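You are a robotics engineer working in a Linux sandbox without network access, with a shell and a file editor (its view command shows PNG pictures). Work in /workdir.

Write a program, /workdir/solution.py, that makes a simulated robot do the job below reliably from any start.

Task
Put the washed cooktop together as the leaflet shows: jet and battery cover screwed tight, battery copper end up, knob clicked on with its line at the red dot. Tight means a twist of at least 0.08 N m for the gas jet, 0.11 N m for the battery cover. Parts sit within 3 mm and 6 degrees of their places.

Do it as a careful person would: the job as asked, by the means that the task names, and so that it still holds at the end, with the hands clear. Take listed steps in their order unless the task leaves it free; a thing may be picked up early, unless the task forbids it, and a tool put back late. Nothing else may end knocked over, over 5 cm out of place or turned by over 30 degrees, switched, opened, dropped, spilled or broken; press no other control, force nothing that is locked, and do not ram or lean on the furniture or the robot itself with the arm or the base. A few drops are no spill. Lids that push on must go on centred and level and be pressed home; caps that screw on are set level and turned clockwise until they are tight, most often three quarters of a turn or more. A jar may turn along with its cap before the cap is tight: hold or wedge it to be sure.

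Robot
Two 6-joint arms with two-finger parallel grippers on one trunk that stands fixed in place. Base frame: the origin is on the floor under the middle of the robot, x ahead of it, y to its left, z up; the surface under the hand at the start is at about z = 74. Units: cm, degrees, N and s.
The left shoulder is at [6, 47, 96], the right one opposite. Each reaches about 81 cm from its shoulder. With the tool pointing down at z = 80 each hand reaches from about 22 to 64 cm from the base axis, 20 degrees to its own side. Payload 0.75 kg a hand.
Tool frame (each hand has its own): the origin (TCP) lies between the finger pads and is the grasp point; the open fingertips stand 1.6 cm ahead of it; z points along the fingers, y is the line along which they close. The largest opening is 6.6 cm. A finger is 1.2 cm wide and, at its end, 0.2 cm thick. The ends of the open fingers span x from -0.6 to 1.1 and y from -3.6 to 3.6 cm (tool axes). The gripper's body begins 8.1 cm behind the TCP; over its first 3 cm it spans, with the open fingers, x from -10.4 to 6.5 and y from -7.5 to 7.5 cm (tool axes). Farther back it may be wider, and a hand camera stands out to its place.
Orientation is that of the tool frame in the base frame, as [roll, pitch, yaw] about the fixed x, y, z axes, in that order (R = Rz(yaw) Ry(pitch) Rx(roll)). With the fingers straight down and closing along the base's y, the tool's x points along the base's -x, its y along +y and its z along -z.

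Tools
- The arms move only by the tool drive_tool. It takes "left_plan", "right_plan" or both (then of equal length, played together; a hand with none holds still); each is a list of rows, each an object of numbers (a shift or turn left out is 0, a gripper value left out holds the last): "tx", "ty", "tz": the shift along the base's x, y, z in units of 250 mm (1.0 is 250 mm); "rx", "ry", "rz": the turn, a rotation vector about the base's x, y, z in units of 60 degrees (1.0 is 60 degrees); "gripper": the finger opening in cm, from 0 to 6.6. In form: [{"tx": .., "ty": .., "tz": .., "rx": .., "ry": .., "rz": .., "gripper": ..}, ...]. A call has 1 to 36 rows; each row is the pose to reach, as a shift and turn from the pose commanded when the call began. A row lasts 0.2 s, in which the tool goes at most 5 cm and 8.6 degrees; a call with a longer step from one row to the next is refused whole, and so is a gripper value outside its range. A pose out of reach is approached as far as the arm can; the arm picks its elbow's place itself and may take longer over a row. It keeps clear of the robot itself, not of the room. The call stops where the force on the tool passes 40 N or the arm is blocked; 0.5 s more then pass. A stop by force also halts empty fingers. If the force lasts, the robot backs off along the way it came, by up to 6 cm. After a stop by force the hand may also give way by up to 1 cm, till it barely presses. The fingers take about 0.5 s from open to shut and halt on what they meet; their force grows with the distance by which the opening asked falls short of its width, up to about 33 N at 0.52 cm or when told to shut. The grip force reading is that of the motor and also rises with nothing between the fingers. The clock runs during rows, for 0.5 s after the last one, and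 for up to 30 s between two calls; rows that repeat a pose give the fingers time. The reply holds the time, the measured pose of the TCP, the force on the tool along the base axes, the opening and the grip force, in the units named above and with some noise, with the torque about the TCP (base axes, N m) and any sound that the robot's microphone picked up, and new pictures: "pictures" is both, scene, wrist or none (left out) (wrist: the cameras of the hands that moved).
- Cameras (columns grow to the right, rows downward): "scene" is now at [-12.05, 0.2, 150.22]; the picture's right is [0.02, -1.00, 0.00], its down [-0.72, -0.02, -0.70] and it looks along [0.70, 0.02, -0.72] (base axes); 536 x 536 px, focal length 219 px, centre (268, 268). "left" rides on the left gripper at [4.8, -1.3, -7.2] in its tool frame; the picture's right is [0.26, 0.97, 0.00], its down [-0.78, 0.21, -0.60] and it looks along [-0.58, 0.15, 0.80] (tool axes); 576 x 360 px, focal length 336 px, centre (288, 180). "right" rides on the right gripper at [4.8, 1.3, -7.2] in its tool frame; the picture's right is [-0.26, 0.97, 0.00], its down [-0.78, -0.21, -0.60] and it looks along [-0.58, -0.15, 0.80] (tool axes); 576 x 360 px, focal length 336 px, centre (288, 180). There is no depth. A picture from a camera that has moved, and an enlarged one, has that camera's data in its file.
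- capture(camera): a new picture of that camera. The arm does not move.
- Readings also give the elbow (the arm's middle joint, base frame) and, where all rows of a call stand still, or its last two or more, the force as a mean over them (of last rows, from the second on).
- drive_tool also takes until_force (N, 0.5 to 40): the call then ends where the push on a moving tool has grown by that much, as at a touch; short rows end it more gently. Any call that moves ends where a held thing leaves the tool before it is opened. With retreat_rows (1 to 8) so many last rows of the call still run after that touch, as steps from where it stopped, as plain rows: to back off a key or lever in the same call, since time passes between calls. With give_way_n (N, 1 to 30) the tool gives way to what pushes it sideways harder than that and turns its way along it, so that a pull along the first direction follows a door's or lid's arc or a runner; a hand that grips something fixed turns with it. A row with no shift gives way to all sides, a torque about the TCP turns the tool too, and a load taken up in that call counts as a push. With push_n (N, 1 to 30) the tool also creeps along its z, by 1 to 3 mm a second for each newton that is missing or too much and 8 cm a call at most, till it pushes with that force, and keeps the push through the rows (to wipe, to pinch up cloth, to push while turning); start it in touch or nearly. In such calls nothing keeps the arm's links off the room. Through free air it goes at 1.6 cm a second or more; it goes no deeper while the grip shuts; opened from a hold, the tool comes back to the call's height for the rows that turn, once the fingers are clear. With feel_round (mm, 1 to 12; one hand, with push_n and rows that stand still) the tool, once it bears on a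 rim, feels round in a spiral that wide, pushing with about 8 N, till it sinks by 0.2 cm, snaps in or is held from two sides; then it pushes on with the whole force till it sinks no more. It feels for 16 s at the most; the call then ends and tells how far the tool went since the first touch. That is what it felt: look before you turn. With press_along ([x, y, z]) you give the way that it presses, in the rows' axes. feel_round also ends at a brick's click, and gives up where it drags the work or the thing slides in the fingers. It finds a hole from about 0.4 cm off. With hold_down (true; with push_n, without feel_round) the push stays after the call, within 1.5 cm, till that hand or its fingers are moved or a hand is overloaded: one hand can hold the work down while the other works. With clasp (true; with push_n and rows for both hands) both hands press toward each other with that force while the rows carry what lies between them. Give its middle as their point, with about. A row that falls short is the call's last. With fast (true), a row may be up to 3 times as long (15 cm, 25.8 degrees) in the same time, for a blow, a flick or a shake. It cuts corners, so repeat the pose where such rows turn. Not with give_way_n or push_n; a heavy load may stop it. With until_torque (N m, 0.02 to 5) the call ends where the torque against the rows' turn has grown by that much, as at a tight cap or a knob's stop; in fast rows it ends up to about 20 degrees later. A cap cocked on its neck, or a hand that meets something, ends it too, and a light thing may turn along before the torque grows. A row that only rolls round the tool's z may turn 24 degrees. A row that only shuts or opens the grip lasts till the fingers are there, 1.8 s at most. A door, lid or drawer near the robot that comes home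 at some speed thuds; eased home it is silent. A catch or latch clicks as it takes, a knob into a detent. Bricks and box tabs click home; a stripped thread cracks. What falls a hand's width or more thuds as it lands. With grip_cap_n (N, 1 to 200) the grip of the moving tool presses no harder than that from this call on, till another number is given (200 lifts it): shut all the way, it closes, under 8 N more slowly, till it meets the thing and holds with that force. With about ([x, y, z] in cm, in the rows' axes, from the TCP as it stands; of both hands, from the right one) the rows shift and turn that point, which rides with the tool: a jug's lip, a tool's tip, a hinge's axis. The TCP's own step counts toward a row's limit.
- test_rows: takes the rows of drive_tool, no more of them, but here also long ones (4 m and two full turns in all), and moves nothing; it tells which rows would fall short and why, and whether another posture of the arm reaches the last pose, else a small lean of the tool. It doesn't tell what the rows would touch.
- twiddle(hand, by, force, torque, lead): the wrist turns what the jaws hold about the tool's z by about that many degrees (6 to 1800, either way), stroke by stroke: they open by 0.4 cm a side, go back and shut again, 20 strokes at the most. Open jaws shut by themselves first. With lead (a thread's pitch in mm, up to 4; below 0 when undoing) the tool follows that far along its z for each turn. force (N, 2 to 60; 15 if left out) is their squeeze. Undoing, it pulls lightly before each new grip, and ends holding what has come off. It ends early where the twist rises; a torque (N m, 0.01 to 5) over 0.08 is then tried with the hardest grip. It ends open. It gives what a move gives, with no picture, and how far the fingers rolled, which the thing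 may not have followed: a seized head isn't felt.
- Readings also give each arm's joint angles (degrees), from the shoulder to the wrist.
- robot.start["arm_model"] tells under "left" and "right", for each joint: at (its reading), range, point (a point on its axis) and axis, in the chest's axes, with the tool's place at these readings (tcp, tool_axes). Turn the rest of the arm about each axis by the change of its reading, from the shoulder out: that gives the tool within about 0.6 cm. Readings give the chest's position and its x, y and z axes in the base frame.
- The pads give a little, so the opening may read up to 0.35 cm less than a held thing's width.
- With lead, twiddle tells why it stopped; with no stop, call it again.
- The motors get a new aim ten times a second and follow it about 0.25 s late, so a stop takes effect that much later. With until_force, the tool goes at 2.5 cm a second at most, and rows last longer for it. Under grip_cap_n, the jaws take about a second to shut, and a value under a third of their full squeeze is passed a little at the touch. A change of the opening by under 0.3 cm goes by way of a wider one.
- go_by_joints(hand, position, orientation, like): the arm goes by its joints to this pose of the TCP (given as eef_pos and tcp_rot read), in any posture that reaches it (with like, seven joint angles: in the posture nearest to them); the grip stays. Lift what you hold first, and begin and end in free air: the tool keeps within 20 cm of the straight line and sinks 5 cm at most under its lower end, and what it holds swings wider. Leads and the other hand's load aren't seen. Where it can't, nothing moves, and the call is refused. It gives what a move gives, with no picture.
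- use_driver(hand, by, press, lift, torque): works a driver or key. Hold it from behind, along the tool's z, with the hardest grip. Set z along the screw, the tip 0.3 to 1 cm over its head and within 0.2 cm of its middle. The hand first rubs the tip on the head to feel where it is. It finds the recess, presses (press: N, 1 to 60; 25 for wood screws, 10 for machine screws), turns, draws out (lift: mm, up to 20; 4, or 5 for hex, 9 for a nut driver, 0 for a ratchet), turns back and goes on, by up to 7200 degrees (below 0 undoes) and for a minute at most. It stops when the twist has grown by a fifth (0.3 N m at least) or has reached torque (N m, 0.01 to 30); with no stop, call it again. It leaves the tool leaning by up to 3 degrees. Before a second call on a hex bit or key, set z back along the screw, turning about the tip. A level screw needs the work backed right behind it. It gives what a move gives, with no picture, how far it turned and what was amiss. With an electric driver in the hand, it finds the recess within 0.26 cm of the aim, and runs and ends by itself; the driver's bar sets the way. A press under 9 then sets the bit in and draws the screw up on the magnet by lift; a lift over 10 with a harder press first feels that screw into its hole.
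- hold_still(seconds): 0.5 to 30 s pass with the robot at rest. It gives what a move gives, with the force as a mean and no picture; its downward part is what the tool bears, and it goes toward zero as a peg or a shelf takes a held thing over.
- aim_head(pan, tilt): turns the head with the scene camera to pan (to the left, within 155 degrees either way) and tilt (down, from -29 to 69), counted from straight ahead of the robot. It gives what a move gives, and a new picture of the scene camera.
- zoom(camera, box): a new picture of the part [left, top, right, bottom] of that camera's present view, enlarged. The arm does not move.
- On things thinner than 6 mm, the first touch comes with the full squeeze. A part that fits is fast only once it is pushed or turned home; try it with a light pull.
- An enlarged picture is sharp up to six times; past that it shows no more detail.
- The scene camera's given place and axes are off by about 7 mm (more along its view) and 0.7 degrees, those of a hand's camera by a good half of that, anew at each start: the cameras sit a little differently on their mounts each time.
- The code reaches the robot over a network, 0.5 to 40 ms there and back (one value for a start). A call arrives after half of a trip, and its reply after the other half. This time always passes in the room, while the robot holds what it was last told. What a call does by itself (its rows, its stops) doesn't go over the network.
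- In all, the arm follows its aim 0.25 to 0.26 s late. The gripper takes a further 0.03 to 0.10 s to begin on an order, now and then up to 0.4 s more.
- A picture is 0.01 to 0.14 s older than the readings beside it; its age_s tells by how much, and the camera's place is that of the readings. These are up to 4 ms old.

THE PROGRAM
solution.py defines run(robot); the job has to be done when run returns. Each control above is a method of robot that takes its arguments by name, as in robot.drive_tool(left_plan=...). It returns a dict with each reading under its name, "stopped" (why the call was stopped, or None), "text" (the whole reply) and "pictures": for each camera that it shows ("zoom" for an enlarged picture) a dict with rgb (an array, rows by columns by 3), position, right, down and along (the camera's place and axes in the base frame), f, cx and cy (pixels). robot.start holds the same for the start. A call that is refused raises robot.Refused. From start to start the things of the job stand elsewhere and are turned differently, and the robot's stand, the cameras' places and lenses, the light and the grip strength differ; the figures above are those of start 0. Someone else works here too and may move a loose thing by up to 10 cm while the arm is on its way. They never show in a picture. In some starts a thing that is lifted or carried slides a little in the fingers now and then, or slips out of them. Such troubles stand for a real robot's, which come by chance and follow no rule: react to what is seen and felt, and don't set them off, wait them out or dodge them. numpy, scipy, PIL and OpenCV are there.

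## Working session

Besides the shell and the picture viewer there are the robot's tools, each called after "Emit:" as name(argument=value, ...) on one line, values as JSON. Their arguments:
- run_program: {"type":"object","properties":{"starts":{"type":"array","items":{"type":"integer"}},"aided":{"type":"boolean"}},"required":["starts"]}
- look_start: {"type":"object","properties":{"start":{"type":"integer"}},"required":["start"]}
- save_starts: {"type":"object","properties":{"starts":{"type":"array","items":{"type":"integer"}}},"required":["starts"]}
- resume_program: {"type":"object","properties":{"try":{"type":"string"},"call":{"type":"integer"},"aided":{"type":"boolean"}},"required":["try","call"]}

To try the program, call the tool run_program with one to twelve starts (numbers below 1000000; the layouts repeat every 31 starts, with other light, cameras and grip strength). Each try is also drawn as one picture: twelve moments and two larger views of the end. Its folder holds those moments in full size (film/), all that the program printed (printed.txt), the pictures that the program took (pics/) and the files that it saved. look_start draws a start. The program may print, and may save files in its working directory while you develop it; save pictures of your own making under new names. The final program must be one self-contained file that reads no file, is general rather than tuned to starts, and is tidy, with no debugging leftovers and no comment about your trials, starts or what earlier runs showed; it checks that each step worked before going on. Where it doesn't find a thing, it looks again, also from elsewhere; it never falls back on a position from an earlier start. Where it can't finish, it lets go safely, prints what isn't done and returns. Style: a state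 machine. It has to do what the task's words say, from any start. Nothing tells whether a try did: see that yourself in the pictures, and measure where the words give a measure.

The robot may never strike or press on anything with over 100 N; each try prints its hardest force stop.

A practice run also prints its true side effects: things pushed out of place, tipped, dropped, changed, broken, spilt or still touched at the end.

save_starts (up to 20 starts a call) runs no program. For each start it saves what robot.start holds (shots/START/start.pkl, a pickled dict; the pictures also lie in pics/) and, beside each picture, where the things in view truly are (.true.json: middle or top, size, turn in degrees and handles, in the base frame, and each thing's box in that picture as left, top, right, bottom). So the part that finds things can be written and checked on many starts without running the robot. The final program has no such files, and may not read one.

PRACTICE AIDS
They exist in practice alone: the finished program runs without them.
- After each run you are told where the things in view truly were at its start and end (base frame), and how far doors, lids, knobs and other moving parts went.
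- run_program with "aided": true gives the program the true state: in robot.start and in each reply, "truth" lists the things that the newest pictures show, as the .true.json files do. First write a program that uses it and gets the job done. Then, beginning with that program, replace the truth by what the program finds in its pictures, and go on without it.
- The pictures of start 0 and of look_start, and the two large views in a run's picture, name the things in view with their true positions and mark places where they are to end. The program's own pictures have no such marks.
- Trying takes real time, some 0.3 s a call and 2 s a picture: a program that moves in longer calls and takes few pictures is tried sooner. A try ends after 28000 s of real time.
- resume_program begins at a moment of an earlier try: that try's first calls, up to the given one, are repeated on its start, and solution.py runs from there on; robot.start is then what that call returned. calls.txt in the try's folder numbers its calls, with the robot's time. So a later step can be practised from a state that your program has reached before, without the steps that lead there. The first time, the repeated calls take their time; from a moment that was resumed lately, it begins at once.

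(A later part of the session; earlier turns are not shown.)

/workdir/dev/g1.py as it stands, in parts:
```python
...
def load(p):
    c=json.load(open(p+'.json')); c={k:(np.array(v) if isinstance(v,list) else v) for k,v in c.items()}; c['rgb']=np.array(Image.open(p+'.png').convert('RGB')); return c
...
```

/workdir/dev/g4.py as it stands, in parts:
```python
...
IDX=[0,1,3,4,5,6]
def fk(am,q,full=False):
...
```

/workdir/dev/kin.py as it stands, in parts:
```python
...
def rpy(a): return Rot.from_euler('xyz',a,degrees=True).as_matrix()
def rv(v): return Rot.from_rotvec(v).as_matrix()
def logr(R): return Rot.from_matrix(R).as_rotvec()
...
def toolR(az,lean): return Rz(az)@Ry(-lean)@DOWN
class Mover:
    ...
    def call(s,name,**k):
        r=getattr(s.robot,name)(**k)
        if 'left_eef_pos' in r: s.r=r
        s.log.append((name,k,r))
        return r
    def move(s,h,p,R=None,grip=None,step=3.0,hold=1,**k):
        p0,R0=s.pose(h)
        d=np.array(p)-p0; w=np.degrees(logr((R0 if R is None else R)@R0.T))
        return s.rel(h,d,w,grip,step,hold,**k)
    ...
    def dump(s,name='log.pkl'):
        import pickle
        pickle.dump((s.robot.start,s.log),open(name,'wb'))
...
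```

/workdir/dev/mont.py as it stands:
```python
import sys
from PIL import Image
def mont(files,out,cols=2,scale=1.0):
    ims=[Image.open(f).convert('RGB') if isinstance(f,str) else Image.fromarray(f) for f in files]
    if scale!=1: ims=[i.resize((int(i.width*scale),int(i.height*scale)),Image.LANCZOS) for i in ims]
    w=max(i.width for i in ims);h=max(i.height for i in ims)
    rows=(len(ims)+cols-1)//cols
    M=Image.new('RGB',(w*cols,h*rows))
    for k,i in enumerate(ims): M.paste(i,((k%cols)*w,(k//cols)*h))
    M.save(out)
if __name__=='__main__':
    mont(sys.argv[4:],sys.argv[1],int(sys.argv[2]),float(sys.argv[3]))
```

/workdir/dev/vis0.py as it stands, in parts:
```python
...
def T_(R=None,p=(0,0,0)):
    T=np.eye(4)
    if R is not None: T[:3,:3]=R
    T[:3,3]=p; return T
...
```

View /tmp/a.png

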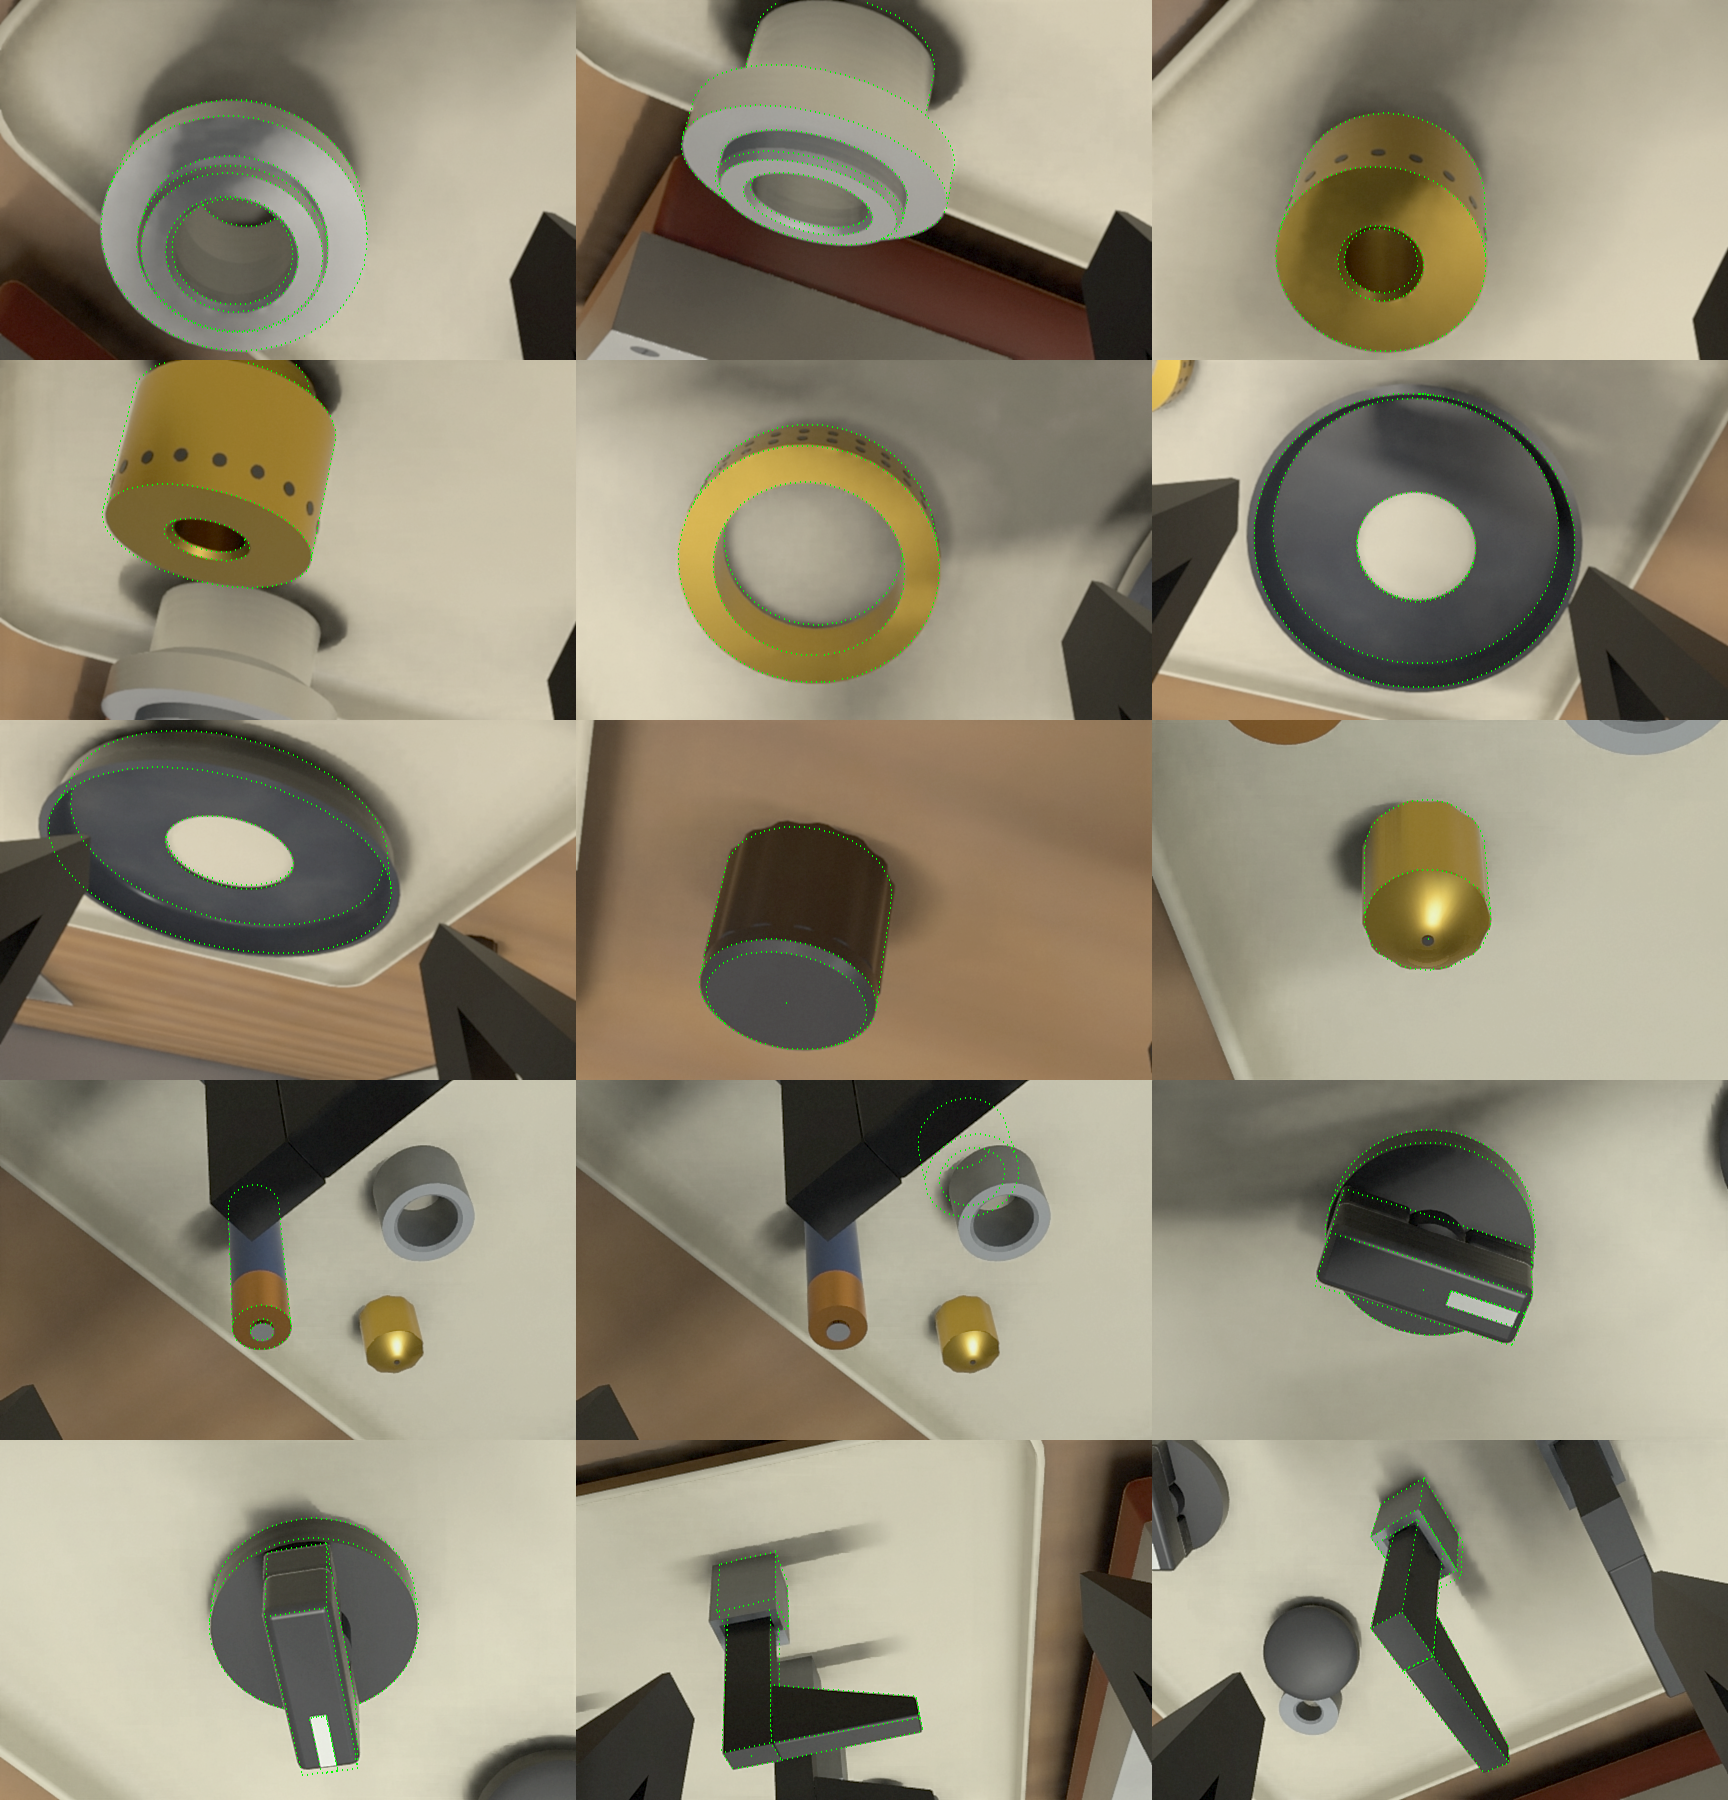

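```bash
cd /workdir
cat > dev/s1.py <<'E'
from g4 import *
def ikn(am,T,q):
    for _ in range(20):
        F,ax,pt=fk(am,q,True); e=np.r_[T[:3,3]-F[:3,3],logr(T[:3,:3]@F[:3,:3].T)]
        J=np.vstack([np.cross(ax,F[:3,3]-pt).T,ax.T]); q=q+np.degrees(np.linalg.solve(J,e))
    return q
if __name__=='__main__':
    st,log=pickle.load(open('runs/007_start16/log.pkl','rb')); h='right'; am=st['arm_model'][h]
    C=T_(rpy(st[h+'_tcp_rot']),st[h+'_eef_pos']); qp=np.array(st[h+'_joint angles'])[IDX]; print(C[:3,3],st[h+'_tcp_rot']); t=0
    for nm,k,r in log[:34]:
        if h+'_plan' not in k: continue
        w=k[h+'_plan'][-1]; C=T_(rv(np.radians(60*np.array([w['rx'],w['ry'],w['rz']])))@C[:3,:3],C[:3,3]+25*np.array([w['tx'],w['ty'],w['tz']]))
        q=np.array(r[h+'_joint angles'])[IDX]; qc=ikn(am,C,q)
        print(len(k[h+'_plan']),round(r['time']-t,1),np.array(r[h+'_eef_pos'])-C[:3,3],'lag',qc-q,'dq',q-qp); qp=q; t=r['time']
E
python3 dev/s1.py
```

```text
[ 33.99 -24.17 106.11] [-179.6, -0.7, -179.9]
7 4.5 [-0.41 -0.33 -0.18] lag [ 0.15  0.65 -1.2  -0.75  0.16  0.08] dq [  9.7  16.7  -2.4  -2.9 -24.  -19. ]
5 1.5 [-0.35 -0.17 -0.17] lag [-0.13  0.6  -1.27 -0.35  0.72  0.23] dq [ 13.3  14.6 -13.7 -12.6  -0.3  21.8]
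4 1.3 [-0.27 -0.01 -0.15] lag [-0.31  0.34 -0.88  0.19  0.58 -0.01] dq [ 0.   0.   0.  -0.1  0.1  0.7]
4 1.4 [-0.19 -0.43 -0.2 ] lag [-0.    1.43 -2.94  0.34  1.8   0.13] dq [ -4.9  11.5 -17.7   4.2  11.7   8.6]
4 1.3 [-0.04 -0.39 -0.28] lag [ 0.19  0.83 -2.13  0.18  1.24 -0.03] dq [ 0.   1.5 -2.6  0.5  1.5  0.2]
7 2.0 [-0.29 -0.26 -0.34] lag [-0.19  0.87 -2.28  0.17  1.12 -0.11] dq [ 11.6   3.    3.9 -28.8  -3.7  41.7]
4 1.3 [-0.26 -0.23 -0.37] lag [-0.17  0.7  -2.06  0.28  1.01 -0.01] dq [-0.3  0.3 -0.6 -0.1  0.4  0.3]
17 3.9 [-0.15 -0.2  -0.49] lag [ 0.41 -0.86  0.38 -0.68 -1.07 -0.34] dq [ -47.3   -5.     0.2   64.4    6.3 -166.7]
4 1.4 [-0.21 -0.21 -1.43] lag [ 0.42 -2.2   1.13 -0.69 -1.74  0.01] dq [ 0.2 -0.1  1.5 -0.4 -1.4 -2.4]
6 1.7 [-0.21 -0.05 -1.01] lag [ 0.55 -1.36  0.53 -2.16 -1.65  2.42] dq [ 12.2 -28.6  48.8  -1.7 -50.1  19.7]
4 1.3 [-0.32 -0.04 -0.93] lag [ 0.26 -1.05  0.02 -1.53 -1.06  1.69] dq [-0.3 -0.1  1.4  2.4 -1.6 -1.8]
14 3.4 [ 0.11 -0.16 -0.23] lag [-0.03  0.46 -1.36  0.58  0.8   0.37] dq [ 26.5  38.6 -75.6 -34.3  66.5 127.9]
4 1.3 [-0.09 -0.18 -1.62] lag [-0.17 -1.76  0.15  0.49 -0.26  0.16] dq [-0.1 -1.   5.8  2.1 -4.5  1.3]
7 1.9 [-0.27 -0.11 -1.3 ] lag [-0.18 -1.03 -0.75 -0.01  0.36 -0.24] dq [ -1.  -26.   43.6 -14.7 -34.  -22.9]
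4 1.4 [-0.1  -0.26 -0.91] lag [ 0.14 -0.34 -1.06 -0.21  0.69  0.16] dq [ 0.1 -0.2  0.5 -1.9 -0.4  1.2]
4 1.3 [-0.39 -0.38 -0.42] lag [-0.15  0.98 -2.62  0.22  1.62 -0.31] dq [ -1.3  12.8 -17.   19.    1.3  -5.7]
4 1.3 [-0.39 -0.29 -0.4 ] lag [-0.18  0.84 -2.29  0.19  1.36 -0.09] dq [-0.3  1.5 -2.   0.6  1.2 -1.1]
5 1.6 [ 0.   -0.16 -0.18] lag [ 0.06  0.3  -0.87  0.2   0.64 -0.06] dq [  1.1   0.7   2.4 -23.2   3.6  25.3]
4 1.3 [-0.02 -0.3  -0.62] lag [ 0.05 -0.22 -0.77  0.27  0.43 -0.28] dq [ 0.3  0.   1.3 -0.3 -0.4  0.8]
7 1.9 [-0.22 -0.25 -0.56] lag [ 0.09  0.37 -1.7  -0.36  1.14  0.38] dq [-11.4  -1.   -5.4  26.6  -2.  -54.7]
4 1.4 [-0.3  -0.2  -0.34] lag [ 0.17  0.48 -1.43 -1.    0.7   0.7 ] dq [ 0.   0.2 -0.7 -0.2  0.6  0. ]
9 2.4 [-0.21 -0.27 -1.54] lag [ 0.45 -1.67 -0.01 -0.64 -0.87  0.31] dq [-22.5  -8.1  15.9  30.   -1.3 -84.6]
4 1.3 [-0.2  -0.23 -1.53] lag [ 0.49 -1.9   0.44 -0.95 -1.43  0.54] dq [ 0.3 -1.4  0.  -0.4  0.1 -0.3]
5 1.6 [-0.62 -0.14 -0.36] lag [ 0.08  0.46 -1.29 -1.27  0.22  0.84] dq [ 19.8  -0.4  -1.2 -25.7  -2.8  31.4]
4 1.3 [-0.52 -0.26 -0.38] lag [ 0.2   0.26 -0.99 -1.18 -0.22  0.93] dq [-0.8  2.1 -1.5  0.9  1.  -0.2]
16 3.7 [-0.17 -0.17 -0.32] lag [-0.18  0.75 -2.28  0.5   1.06 -0.34] dq [ 19.2  22.5 -36.5 -29.3  25.7 124. ]
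4 1.4 [-0.16 -0.33 -1.9 ] lag [-0.15 -1.5  -0.91  0.66  0.29 -0.11] dq [ 0.  -0.9  4.7  0.4 -3.4  1.4]
6 1.7 [-0.24 -0.23 -1.41] lag [-0.28 -0.88 -1.3   0.41  0.86 -0.22] dq [ 15.7 -11.4  22.4 -10.3  -1.8  10. ]
4 1.3 [-0.24 -0.32 -0.46] lag [-0.36  0.15 -1.44  0.61  0.37 -0.19] dq [ 0.   0.  -0.7 -0.2  1.4  0.2]
7 2.0 [-0.11 -0.32 -1.52] lag [ 0.04 -1.15 -0.93  0.09  0.62 -0.23] dq [-21.3  -9.6   6.5  24.4  -7.2 -53.5]
4 1.3 [-0.16 -0.11 -1.31] lag [ 0.06 -1.15 -0.45 -0.21  0.25  0.  ] dq [ 0.3 -1.8  0.7 -0.3 -0.6 -0.7]
8 2.2 [-0.3  -0.27 -0.17] lag [ 0.39  0.17 -0.57 -1.44 -0.7   1.53] dq [-22.   -2.2  16.8  41.4 -35.2 -84. ]
4 1.3 [-0.14 -0.25 -0.01] lag [ 0.62  0.25 -0.64 -2.4  -0.36  2.53] dq [ 0.6  1.1  0.  -2.1 -2.1  1.5]
```

```bash
cd /workdir; cat > dev/e4.py <<'E'
IDX=[0,1,3,4,5,6]
def T_(R=None,p=(0,0,0)):
    T=np.eye(4)
    if R is not None: T[:3,:3]=R
    T[:3,3]=p; return T
def fk(am,q):
    T=np.eye(4); ax=[];pt=[]
    for i,j in enumerate(IDX):
        a=np.array(am['axis'][j]);a/=np.linalg.norm(a);p=np.array(am['point'][j])+[0,0,96]
        ax.append(T[:3,:3]@a);pt.append(T[:3,:3]@p+T[:3,3])
        R=rv(a*np.radians(q[i]-am['at'][j])); T=T@T_(R,p-R@p)
    U,_,Vt=np.linalg.svd(np.array(am['tool_axes']).T)
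    return T@T_(U@Vt,np.array(am['tcp'])+[0,0,96]),np.array(ax),np.array(pt)
def ikn(am,T,q):
    for _ in range(20):
        F,ax,pt=fk(am,q); e=np.r_[T[:3,3]-F[:3,3],logr(T[:3,:3]@F[:3,:3].T)]
        J=np.vstack([np.cross(ax,F[:3,3]-pt).T,ax.T]); q=q+np.degrees(np.linalg.solve(J,e))
    return q
def run(robot):
    np.set_printoptions(precision=2,suppress=True,linewidth=200)
    m=Mover(robot); h='right'; am=robot.start['arm_model'][h]
    m.move('left',[35,30,100],toolR(0,0))
    R=toolR(43,35); P=[55,-1.5,90]
    m.move(h,[45,-10,95],R)
    r=m.call('go_by_joints',hand=h,position=P,orientation=list(Rot.from_matrix(R).as_euler('xyz',degrees=True)))
    S={'C':T_(R,P)}; S['q']=ikn(am,S['C'],np.array(r[h+'_joint angles'])[IDX]); q0=S['q'].copy(); data=[]
    def rec(tag,r,pr=True):
        qm=ikn(am,T_(rpy(r[h+'_tcp_rot']),r[h+'_eef_pos']),S['q'])
        data.append((tag,r['time'],S['q']-q0,qm-q0,np.array(r[h+'_joint angles'])[IDX]-q0,np.array(r[h+'_eef_pos'])-P,r[h+'_force'],r[h+'_ft_torque']))
    def play(qs,tag):
        rows=[]
        for q in qs:
            T=fk(am,q)[0]; rows.append(dict(zip(('tx','ty','tz','rx','ry','rz'),map(float,np.r_[(T[:3,3]-S['C'][:3,3])/25,np.degrees(logr(T[:3,:3]@S['C'][:3,:3].T))/60]))))
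        r=m.call('drive_tool',right_plan=rows); S['C']=T;S['q']=q; rec(tag,r)
    print(q0); rec('go',r)
    for s in(.5,1,2,4,8): rec('hold',m.call('hold_still',seconds=s))
    for j in range(6):
        e=np.eye(6)[j]
        for v in list(np.arange(1,7)*.4)+list(np.arange(5,-7,-1)*.4)+[-1.2,0]: play([q0+e*v],'j%d'%j)
        rec('hold',m.call('hold_still',seconds=3))
    for k in range(3):
        play([q0+np.random.uniform(-3,3,6)]*2,'away')
        play([q0+2.0*0.8**i*(-1)**i*np.array([.5,1,1,1,1,1]) for i in range(12)]+[q0],'dither')
    import pickle; pickle.dump(data,open('data.pkl','wb'))
E
cat dev/kin.py dev/e4.py > solution.py
```

```text
(no output)
```

Emit:
run_program(starts=[16], aided=true)

```text
start 16: the program crashed; ended at 136 s after 136 calls; force stops 0; side effects: none; picture: runs/008_start16/film.png
truly, at the start (base frame, cm): single-burner cooktop middle [52.1, -1.5, 78.3], turned -90.0 degrees; drip guard middle [48.8, 35.1, 75.2], turned 90.0 degrees; burner cup middle [44.6, 22.4, 76.3], turned 5.0 degrees; flame ring middle [61.8, 23.8, 75.1], turned -72.0 degrees; burner crown middle [50.1, 48.4, 75.5], turned 7.0 degrees; burner cap middle [63.3, -25.8, 75.3], turned 88.0 degrees; pan support finger middle [39.1, -25.1, 78.6], turned -90.0 degrees; pan support finger middle [45.1, -25.1, 78.6], turned -90.0 degrees; pan support finger middle [51.1, -25.1, 78.6], turned -90.0 degrees; pan support finger middle [39.1, -38.1, 78.6], turned -90.0 degrees; pan support finger middle [45.1, -38.1, 78.6], turned -90.0 degrees; igniter battery middle [48.9, -41.7, 76.9], turned 85.0 degrees; battery cover middle [35.2, 47.1, 75.3], turned 86.0 degrees; gas knob middle [56.4, -31.5, 75.8], turned -29.0 degrees; cream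 parts tray middle [49.6, -32.0, 75.7], turned -90.0 degrees; cream parts tray middle [49.6, 29.0, 74.8], turned -90.0 degrees
truly, at the end (base frame, cm): single-burner cooktop middle [52.1, -1.5, 78.3], turned -90.0 degrees; drip guard middle [48.8, 35.1, 75.2], turned 90.0 degrees; burner cup middle [44.6, 22.4, 76.3], turned 5.0 degrees; flame ring middle [61.8, 23.8, 75.1], turned -72.0 degrees; burner crown middle [50.1, 48.4, 75.5], turned 7.0 degrees; burner cap middle [63.3, -25.8, 75.3], turned 88.0 degrees; pan support finger middle [39.1, -25.1, 78.6], turned -90.0 degrees; pan support finger middle [45.1, -25.1, 78.6], turned -90.0 degrees; pan support finger middle [51.1, -25.1, 78.6], turned -90.0 degrees; pan support finger middle [39.1, -38.1, 78.6], turned -90.0 degrees; pan support finger middle [45.1, -38.1, 78.6], turned -90.0 degrees; battery cover middle [35.2, 47.1, 75.3], turned 86.0 degrees; gas knob middle [56.4, -31.5, 75.8], turned -29.0 degrees; cream parts tray middle [49.6, 29.0, 74.8], turned -90.0 degrees; cooktop leaflet middle [86.0, -6.7, 87.3], turned -110.0 degrees; cream parts tray middle [49.6, -32.0, 75.7], turned -90.0 degrees
[42.86 46.9  54.22  0.12 43.92 -0.25]
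Traceback (most recent call last):
  File "solution.py", line 93, in run
    play([q0+2.0*0.8**i*(-1)**i*np.array([.5,1,1,1,1,1]) for i in range(12)]+[q0],'dither')
    ~~~~^^^^^^^^^^^^^^^^^^^^^^^^^^^^^^^^^^^^^^^^^^^^^^^^^^^^^^^^^^^^^^^^^^^^^^^^^^^^^^^^^^^
  File "solution.py", line 84, in play
    r=m.call('drive_tool',right_plan=rows); S['C']=T;S['q']=q; rec(tag,r)
  File "solution.py", line 16, in call
    r=getattr(s.robot,name)(**k)
Refused: row 2 steps farther than a row can; nothing moved
```

```bash
cd /workdir; python3 - <<'E'
s=open('dev/e4.py').read()
s=s.replace("play([q0+2.0*0.8**i*(-1)**i*np.array([.5,1,1,1,1,1]) for i in range(12)]+[q0],'dither')","play([q0+2.0*0.93**i*np.sin(i*np.pi/3)*np.array([.4,1,-1,1,1,1]) for i in range(34)]+[q0],'dither')")
s=s.replace("np.random.uniform(-3,3,6)]*2","np.random.uniform(-1.5,1.5,6)]*2")
s=s.replace("        data.append(","        import pickle; pickle.dump(data,open('data.pkl','wb'))\n        data.append(")
open('dev/e4.py','w').write(s)
E
cat dev/kin.py dev/e4.py > solution.py
```

```text
(no output)
```

Emit:
run_program(starts=[16], aided=true)

```text
start 16: the program ran to its end; ended at 161 s after 140 calls; force stops 0; side effects: none; picture: runs/009_start16/film.png
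truly, at the start (base frame, cm): single-burner cooktop middle [52.1, -1.5, 78.3], turned -90.0 degrees; drip guard middle [48.8, 35.1, 75.2], turned 90.0 degrees; burner cup middle [44.6, 22.4, 76.3], turned 5.0 degrees; flame ring middle [61.8, 23.8, 75.1], turned -72.0 degrees; burner crown middle [50.1, 48.4, 75.5], turned 7.0 degrees; burner cap middle [63.3, -25.8, 75.3], turned 88.0 degrees; pan support finger middle [39.1, -25.1, 78.6], turned -90.0 degrees; pan support finger middle [45.1, -25.1, 78.6], turned -90.0 degrees; pan support finger middle [51.1, -25.1, 78.6], turned -90.0 degrees; pan support finger middle [39.1, -38.1, 78.6], turned -90.0 degrees; pan support finger middle [45.1, -38.1, 78.6], turned -90.0 degrees; igniter battery middle [48.9, -41.7, 76.9], turned 85.0 degrees; battery cover middle [35.2, 47.1, 75.3], turned 86.0 degrees; gas knob middle [56.4, -31.5, 75.8], turned -29.0 degrees; cream parts tray middle [49.6, -32.0, 75.7], turned -90.0 degrees; cream parts tray middle [49.6, 29.0, 74.8], turned -90.0 degrees
truly, at the end (base frame, cm): single-burner cooktop middle [52.1, -1.5, 78.3], turned -90.0 degrees; drip guard middle [48.8, 35.1, 75.2], turned 90.0 degrees; burner cup middle [44.6, 22.4, 76.3], turned 5.0 degrees; flame ring middle [61.8, 23.8, 75.1], turned -72.0 degrees; burner crown middle [50.1, 48.4, 75.5], turned 7.0 degrees; burner cap middle [63.3, -25.8, 75.3], turned 88.0 degrees; pan support finger middle [39.1, -25.1, 78.6], turned -90.0 degrees; pan support finger middle [45.1, -25.1, 78.6], turned -90.0 degrees; pan support finger middle [51.1, -25.1, 78.6], turned -90.0 degrees; pan support finger middle [39.1, -38.1, 78.6], turned -90.0 degrees; pan support finger middle [45.1, -38.1, 78.6], turned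 -90.0 degrees; battery cover middle [35.2, 47.1, 75.3], turned 86.0 degrees; gas knob middle [56.4, -31.5, 75.8], turned -29.0 degrees; cream parts tray middle [49.6, 29.0, 74.8], turned -90.0 degrees; cooktop leaflet middle [86.0, -6.7, 87.3], turned -110.0 degrees; cream parts tray middle [49.6, -32.0, 75.7], turned -90.0 degrees
[42.86 46.9  54.22  0.12 43.92 -0.25]
```

```bash
cd /workdir; python3 - <<'E'
import pickle,numpy as np
np.set_printoptions(precision=2,suppress=True,linewidth=200)
D=pickle.load(open('runs/009_start16/data.pkl','rb'))
for d in D:
    if d[0][0]!='j': print(d[0],d[1],'q',d[3],'p',d[5],'F',d[6])
for j in range(6):
    L=[d for d in D if d[0]=='j%d'%j]
    print(j,'cmd',np.array([d[2][j] for d in L])); print('  got',np.array([d[3][j] for d in L])); print('  other range',np.ptp([d[3] for d in L],axis=0))
E
```

```text
go 6.4 q [ 0.23  0.22  1.27 -0.39 -0.29  0.39] p [-0.44 -0.18 -1.1 ] F [-12.9, -11.4, -0.8]
hold 7.4 q [ 0.21  0.21  1.33 -0.38 -0.44  0.36] p [-0.41 -0.18 -1.1 ] F [-10.7, -10.3, 0.5]
hold 8.9 q [ 0.2   0.32  1.16 -0.37 -0.28  0.35] p [-0.4  -0.18 -1.14] F [-11.9, -11.2, 0.0]
hold 11.5 q [ 0.19  0.41  0.98 -0.37 -0.18  0.34] p [-0.37 -0.16 -1.13] F [-10.7, -9.6, 0.3]
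hold 16.0 q [ 0.17  0.47  0.88 -0.35 -0.15  0.31] p [-0.34 -0.16 -1.14] F [-8.2, -7.0, 0.7]
hold 24.5 q [ 0.16  0.57  0.81 -0.48 -0.18  0.39] p [-0.29 -0.18 -1.2 ] F [-5.3, -4.0, 0.7]
hold 42.9 q [ 0.02  0.82  0.74  0.21 -0.26 -0.22] p [-0.28 -0.16 -1.43] F [-4.2, -2.9, -0.9]
hold 61.5 q [-0.01  0.69  0.16  0.    0.25 -0.01] p [-0.15 -0.15 -0.97] F [-6.8, -7.5, 0.4]
hold 80.0 q [ 0.02  0.94  0.21 -0.08  0.04 -0.01] p [-0.15 -0.14 -1.26] F [3.2, 2.6, 0.0]
hold 98.3 q [ 0.08  1.12  0.01 -0.13  0.47  0.08] p [-0.24 -0.14 -1.4 ] F [2.6, 2.6, 1.5]
hold 117.2 q [ 0.02  1.05  0.2  -0.31  0.35  0.24] p [-0.19 -0.24 -1.43] F [-1.3, -0.9, 0.7]
hold 135.5 q [ 0.05  1.17  0.15  0.27  0.48 -0.49] p [-0.33 -0.14 -1.56] F [-3.0, -1.2, -0.1]
away 136.4 q [0.05 1.29 0.73 0.16 0.57 0.01] p [-0.52 -0.35 -2.13] F [-2.2, -2.2, 3.2]
dither 144.0 q [-0.01  1.17  0.49  0.08  0.13 -0.15] p [-0.28 -0.25 -1.74] F [-3.6, -2.4, -1.1]
away 144.9 q [-0.57  1.2  -0.49 -0.45  0.69  0.35] p [ 0.42 -0.67 -1.19] F [-1.2, -0.9, -5.7]
dither 152.4 q [ 0.03  1.29  0.21 -0.16  0.5  -0.02] p [-0.28 -0.26 -1.75] F [-5.1, -4.6, -0.8]
away 153.4 q [-1.12  1.37  1.2  -0.41  0.52 -0.07] p [ 0.34 -1.58 -2.54] F [6.9, 4.0, 1.2]
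dither 161.1 q [-0.02  1.57  0.16 -0.42  0.47  0.28] p [-0.2  -0.36 -2.03] F [1.5, 1.2, -1.6]
0 cmd [ 0.4  0.8  1.2  1.6  2.   2.4  2.   1.6  1.2  0.8  0.4  0.  -0.4 -0.8 -1.2 -1.6 -2.  -2.4 -1.2  0. ]
  got [ 0.21  0.69  1.16  1.48  1.88  2.17  2.09  1.7   1.23  0.92  0.34  0.12 -0.37 -0.73 -1.15 -1.55 -2.01 -2.37 -1.27  0.05]
  other range [4.54 0.26 0.53 0.46 0.63 0.6 ]
1 cmd [ 0.4  0.8  1.2  1.6  2.   2.4  2.   1.6  1.2  0.8  0.4  0.  -0.4 -0.8 -1.2 -1.6 -2.  -2.4 -1.2  0. ]
  got [0.89 1.05 1.36 1.74 2.18 2.5  2.6  2.6  2.47 2.61 2.62 2.51 1.93 1.53 1.29 1.01 0.75 0.16 0.16 0.48]
  other range [0.07 2.46 0.8  0.45 0.98 0.6 ]
2 cmd [ 0.4  0.8  1.2  1.6  2.   2.4  2.   1.6  1.2  0.8  0.4  0.  -0.4 -0.8 -1.2 -1.6 -2.  -2.4 -1.2  0. ]
  got [ 0.21  1.06  1.12  2.05  1.98  2.2   1.97  1.73  1.63  1.41  1.05  0.79  0.13 -0.23 -0.43 -0.69 -1.53 -2.14 -1.24  0.16]
  other range [0.05 0.27 4.34 0.18 0.76 0.19]
3 cmd [ 0.4  0.8  1.2  1.6  2.   2.4  2.   1.6  1.2  0.8  0.4  0.  -0.4 -0.8 -1.2 -1.6 -2.  -2.4 -1.2  0. ]
  got [ 0.35  1.1   1.17  1.58  1.58  1.87  1.87  1.86  1.29  1.05  0.98  0.42 -0.02 -0.18 -0.68 -1.39 -1.5  -1.99 -1.86 -0.3 ]
  other range [0.15 0.19 0.53 3.86 0.56 0.87]
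4 cmd [ 0.4  0.8  1.2  1.6  2.   2.4  2.   1.6  1.2  0.8  0.4  0.  -0.4 -0.8 -1.2 -1.6 -2.  -2.4 -1.2  0. ]
  got [ 0.2   0.29  1.39  1.64  1.63  2.53  2.11  1.87  1.92  0.95  0.97  0.8   0.39  0.09 -0.54 -1.25 -1.12 -1.91 -1.48  0.38]
  other range [0.08 0.15 0.83 0.51 4.45 0.63]
5 cmd [ 0.4  0.8  1.2  1.6  2.   2.4  2.   1.6  1.2  0.8  0.4  0.  -0.4 -0.8 -1.2 -1.6 -2.  -2.4 -1.2  0. ]
  got [ 0.24  0.52  0.69  1.25  2.04  2.41  2.42  1.86  1.3   1.29  0.77  0.38 -0.16 -0.54 -1.09 -1.09 -1.64 -2.18 -1.63 -0.65]
  other range [0.05 0.13 0.44 0.67 0.64 4.59]
```

```bash
cd /workdir; python3 - <<'E'
import pickle,numpy as np
np.set_printoptions(precision=2,suppress=True,linewidth=200)
D=pickle.load(open('runs/009_start16/data.pkl','rb'))
for d in D[:6]+D[6:27:2]+D[27:48]+D[48:69:2]+D[90:111:2]: print(d[0],d[1],'cmd',d[2][np.abs(d[2]).argmax()].round(1),'q',d[4],'p',d[5],'F',d[6],d[7])
E
```

```text
go 6.4 cmd 0.0 q [ 0.24  0.2   1.28 -0.32 -0.32  0.35] p [-0.44 -0.18 -1.1 ] F [-12.9, -11.4, -0.8] [0.3, -0.16, -0.03]
hold 7.4 cmd 0.0 q [ 0.24  0.3   1.18 -0.42 -0.32  0.35] p [-0.41 -0.18 -1.1 ] F [-10.7, -10.3, 0.5] [0.19, -0.05, -0.01]
hold 8.9 cmd 0.0 q [ 0.24  0.4   1.08 -0.42 -0.32  0.35] p [-0.4  -0.18 -1.14] F [-11.9, -11.2, 0.0] [0.22, -0.05, -0.03]
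hold 11.5 cmd 0.0 q [ 0.24  0.4   0.98 -0.42 -0.22  0.35] p [-0.37 -0.16 -1.13] F [-10.7, -9.6, 0.3] [0.19, -0.08, 0.01]
hold 16.0 cmd 0.0 q [ 0.14  0.5   0.88 -0.42 -0.22  0.35] p [-0.34 -0.16 -1.14] F [-8.2, -7.0, 0.7] [0.17, -0.09, 0.0]
hold 24.5 cmd 0.0 q [ 0.14  0.6   0.78 -0.42 -0.22  0.35] p [-0.29 -0.18 -1.2 ] F [-5.3, -4.0, 0.7] [0.1, -0.01, -0.04]
j0 25.3 cmd 0.4 q [ 0.24  0.7   0.38  0.08  0.28 -0.05] p [-0.41 -0.01 -1.14] F [-12.4, -11.6, -0.3] [0.13, -0.29, 0.01]
j0 26.8 cmd 1.2 q [1.14 0.7  0.38 0.08 0.28 0.15] p [-1.17  0.78 -1.14] F [-1.2, -1.0, 2.1] [-0.21, 0.16, -0.02]
j0 28.2 cmd 2.0 q [ 1.84  0.7   0.48  0.08  0.18 -0.05] p [-1.76  1.37 -1.17] F [4.7, 4.8, 3.4] [-0.28, 0.21, -0.01]
j0 29.7 cmd 2.0 q [ 2.04  0.7   0.48  0.18  0.18 -0.25] p [-1.95  1.56 -1.21] F [-1.1, -0.2, 0.7] [-0.27, 0.12, 0.02]
j0 31.2 cmd 1.2 q [ 1.24  0.8   0.48  0.18  0.18 -0.25] p [-1.25  0.88 -1.22] F [-1.0, -0.6, 1.7] [-0.2, 0.13, 0.01]
j0 32.7 cmd 0.4 q [ 0.34  0.8   0.48  0.18  0.08 -0.25] p [-0.52  0.15 -1.26] F [3.7, 3.9, 2.2] [-0.19, 0.04, 0.02]
j0 34.1 cmd -0.4 q [-0.36  0.8   0.48  0.28  0.08 -0.35] p [ 0.03 -0.47 -1.31] F [-4.5, -4.3, 1.1] [-0.02, -0.05, 0.04]
j0 35.6 cmd -1.2 q [-1.16  0.8   0.58  0.28  0.08 -0.35] p [ 0.6  -1.18 -1.39] F [2.5, 2.4, 2.0] [-0.15, 0.16, 0.03]
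j0 37.1 cmd -2.0 q [-2.06  0.8   0.58  0.28  0.08 -0.35] p [ 1.28 -1.92 -1.39] F [-7.0, -7.6, -0.6] [0.13, -0.26, 0.0]
j0 38.6 cmd -1.2 q [-1.26  0.8   0.58  0.38  0.08 -0.15] p [ 0.67 -1.28 -1.42] F [-4.6, -4.0, 0.0] [0.04, -0.15, -0.02]
hold 42.9 cmd 0.0 q [ 0.04  0.8   0.68  0.18 -0.22 -0.25] p [-0.28 -0.16 -1.43] F [-4.2, -2.9, -0.9] [0.1, -0.27, 0.01]
j1 43.7 cmd 0.4 q [ 0.04  0.8   0.78 -0.02 -0.22 -0.25] p [-0.25 -0.2  -1.46] F [-5.7, -5.2, 1.2] [0.23, -0.02, 0.0]
j1 44.4 cmd 0.8 q [ 0.04  1.1   0.78 -0.02 -0.22 -0.25] p [-0.28 -0.24 -1.73] F [-2.1, -0.9, 3.3] [-0.1, 0.03, 0.0]
j1 45.2 cmd 1.2 q [ 0.04  1.4   0.78 -0.22 -0.22  0.25] p [-0.28 -0.32 -2.14] F [-1.3, 0.0, 4.8] [-0.15, 0.12, -0.02]
j1 45.9 cmd 1.6 q [ 0.04  1.8   0.78 -0.22 -0.42  0.15] p [-0.3  -0.34 -2.56] F [0.6, 0.8, 3.6] [-0.13, 0.19, -0.01]
j1 46.6 cmd 2.0 q [ 0.04  2.2   0.88  0.18 -0.42 -0.05] p [-0.4  -0.31 -3.05] F [-4.0, -3.1, 2.8] [0.09, -0.26, 0.04]
j1 47.4 cmd 2.4 q [ 0.04  2.5   0.88 -0.12 -0.32  0.15] p [-0.41 -0.41 -3.43] F [-1.2, -1.9, 2.7] [0.12, 0.0, 0.0]
j1 48.1 cmd 2.0 q [ 0.04  2.6   0.68 -0.12  0.08  0.15] p [-0.45 -0.46 -3.54] F [3.4, 2.7, 2.8] [-0.22, 0.22, 0.05]
j1 49.0 cmd 1.6 q [ 0.04  2.6   0.68 -0.12  0.28  0.15] p [-0.52 -0.51 -3.58] F [-3.2, -2.3, -1.0] [-0.14, 0.1, -0.03]
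j1 49.8 cmd 1.2 q [ 0.04  2.6   0.58 -0.22  0.38  0.15] p [-0.53 -0.51 -3.51] F [-7.7, -6.2, -3.1] [0.2, -0.3, 0.0]
j1 50.5 cmd 0.8 q [ 0.04  2.6   0.38 -0.12  0.18  0.15] p [-0.4  -0.4  -3.35] F [12.1, 9.7, -1.2] [-0.19, 0.23, 0.04]
j1 51.3 cmd 0.4 q [ 0.04  2.6   0.38 -0.12  0.18  0.15] p [-0.39 -0.4  -3.33] F [13.3, 12.9, -2.7] [-0.26, 0.18, -0.03]
j1 52.1 cmd 0.0 q [ 0.04  2.5   0.28 -0.12  0.48  0.05] p [-0.43 -0.42 -3.24] F [9.9, 9.6, -3.9] [-0.19, 0.04, 0.02]
j1 52.8 cmd -0.4 q [ 0.04  2.    0.68 -0.12  0.18  0.05] p [-0.42 -0.41 -2.8 ] F [5.7, 5.3, -6.1] [0.2, -0.29, 0.0]
j1 53.6 cmd -0.8 q [ 0.04  1.5   0.58 -0.12  0.08  0.05] p [-0.34 -0.34 -2.24] F [5.6, 5.7, -4.3] [0.03, -0.16, 0.01]
j1 54.3 cmd -1.2 q [ 0.04  1.3   0.48 -0.12  0.38  0.05] p [-0.31 -0.31 -1.89] F [7.5, 7.1, -4.3] [-0.28, 0.19, 0.05]
j1 55.1 cmd -1.6 q [-0.06  1.    0.48 -0.12  0.38  0.05] p [-0.26 -0.29 -1.52] F [2.6, 2.5, -7.2] [0.13, -0.25, 0.0]
j1 55.8 cmd -2.0 q [-0.06  0.7   0.18 -0.02  0.48  0.05] p [-0.19 -0.21 -1.05] F [2.1, 3.0, -6.1] [0.18, -0.35, -0.01]
j1 56.5 cmd -2.4 q [-0.06  0.2   0.08 -0.02  0.38  0.05] p [-0.12 -0.15 -0.39] F [7.8, 8.1, -5.4] [0.08, -0.2, 0.02]
j1 57.3 cmd -1.2 q [ 0.04  0.2   0.18 -0.02  0.08  0.05] p [-0.09 -0.11 -0.38] F [7.8, 6.1, 0.1] [-0.17, 0.23, -0.01]
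j1 58.0 cmd 0.0 q [ 0.04  0.4   0.28 -0.12  0.18  0.05] p [-0.13 -0.13 -0.7 ] F [-5.8, -4.8, 2.3] [-0.04, 0.04, 0.01]
hold 61.5 cmd 0.0 q [ 0.04  0.7   0.18 -0.12  0.28  0.05] p [-0.15 -0.15 -0.97] F [-6.8, -7.5, 0.4] [0.2, -0.17, 0.02]
j2 62.3 cmd 0.4 q [ 0.04  0.7   0.18 -0.12  0.28  0.05] p [-0.16 -0.15 -0.99] F [0.0, -0.6, 2.1] [0.14, -0.17, 0.04]
j2 63.8 cmd 1.2 q [ 0.04  0.7   1.08 -0.12  0.08  0.05] p [-0.41 -0.37 -1.62] F [1.9, 1.5, 3.2] [0.06, -0.16, -0.02]
j2 65.2 cmd 2.0 q [ 0.04  0.7   2.08 -0.12  0.18  0.05] p [-0.72 -0.65 -2.33] F [-1.2, -1.3, 1.6] [0.21, -0.26, -0.01]
j2 66.8 cmd 2.0 q [ 0.04  0.9   1.98 -0.12  0.58  0.05] p [-0.81 -0.74 -2.54] F [-4.7, -4.7, 1.6] [-0.07, -0.06, 0.01]
j2 68.3 cmd 1.2 q [ 0.04  0.9   1.58 -0.12  0.28  0.05] p [-0.63 -0.57 -2.22] F [-9.6, -8.7, -0.1] [-0.01, -0.16, 0.04]
j2 69.8 cmd 0.4 q [ 0.04  0.9   1.08 -0.12  0.28  0.05] p [-0.46 -0.43 -1.85] F [-10.2, -9.7, -0.8] [0.17, -0.3, 0.03]
j2 71.3 cmd -0.4 q [ 0.04  0.9   0.28 -0.02  0.38  0.05] p [-0.22 -0.22 -1.3 ] F [-8.7, -9.0, -1.5] [0.05, -0.16, -0.02]
j2 72.7 cmd -1.2 q [ 0.04  0.9  -0.62 -0.02  0.38 -0.05] p [ 0.01  0.01 -0.68] F [-11.7, -9.6, -2.1] [0.17, -0.28, 0.01]
j2 74.2 cmd -2.0 q [ 0.04  0.9  -1.52 -0.02  0.58 -0.05] p [ 0.25  0.2  -0.12] F [-9.4, -8.0, -1.0] [-0.05, -0.04, 0.03]
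j2 75.7 cmd -1.2 q [ 0.04  0.9  -1.32 -0.02  0.28 -0.05] p [ 0.21  0.2  -0.27] F [3.9, 3.1, 3.3] [-0.23, 0.26, 0.01]
hold 80.0 cmd 0.0 q [ 0.04  1.    0.18 -0.02  0.08 -0.05] p [-0.15 -0.14 -1.26] F [3.2, 2.6, 0.0] [0.06, -0.09, 0.0]
j4 99.2 cmd 0.4 q [ 0.04  1.1   0.58 -0.22  0.18  0.15] p [-0.3  -0.24 -1.68] F [0.0, 0.2, 0.3] [0.12, -0.22, -0.01]
j4 100.9 cmd 1.2 q [ 0.04  1.1   0.48 -0.22  1.48  0.05] p [-0.59 -0.48 -1.87] F [-6.5, -5.5, -1.6] [0.16, -0.23, 0.01]
j4 102.3 cmd 2.0 q [ 0.04  1.1   0.48 -0.22  1.68  0.05] p [-0.63 -0.51 -1.9 ] F [2.2, 1.1, -0.5] [0.21, -0.29, 0.01]
j4 103.8 cmd 2.0 q [ 0.04  1.1   0.48 -0.02  2.18 -0.05] p [-0.77 -0.6  -1.98] F [6.6, 5.8, 2.1] [-0.27, 0.16, 0.0]
j4 105.3 cmd 1.2 q [ 0.04  1.1   0.38  0.08  2.08 -0.25] p [-0.73 -0.55 -1.94] F [-8.7, -7.7, 0.1] [-0.1, 0.02, 0.02]
j4 106.8 cmd 0.4 q [ 0.04  1.1   0.28  0.18  0.88 -0.35] p [-0.44 -0.26 -1.64] F [-7.3, -5.7, -0.7] [0.12, -0.24, 0.05]
j4 108.3 cmd -0.4 q [ 0.04  1.1   0.08 -0.02  0.48  0.25] p [-0.25 -0.16 -1.42] F [-2.2, -2.3, 0.7] [-0.26, 0.24, 0.01]
j4 109.7 cmd -1.2 q [ 0.04  1.1   0.08 -0.02 -0.62  0.25] p [-0.01  0.04 -1.22] F [3.3, 2.8, 2.1] [-0.27, 0.15, 0.03]
j4 111.3 cmd -2.0 q [ 0.04  1.1  -0.12 -0.02 -1.12  0.25] p [ 0.13  0.2  -1.01] F [-6.0, -5.4, -0.5] [0.08, 0.03, -0.01]
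j4 112.8 cmd -1.2 q [ 0.04  1.1   0.18 -0.32 -1.52  0.35] p [ 0.18  0.13 -1.11] F [3.4, 3.6, 0.6] [0.24, -0.24, -0.03]
hold 117.2 cmd 0.0 q [ 0.04  1.1   0.08 -0.42  0.38  0.35] p [-0.19 -0.24 -1.43] F [-1.3, -0.9, 0.7] [0.0, -0.04, 0.0]
```

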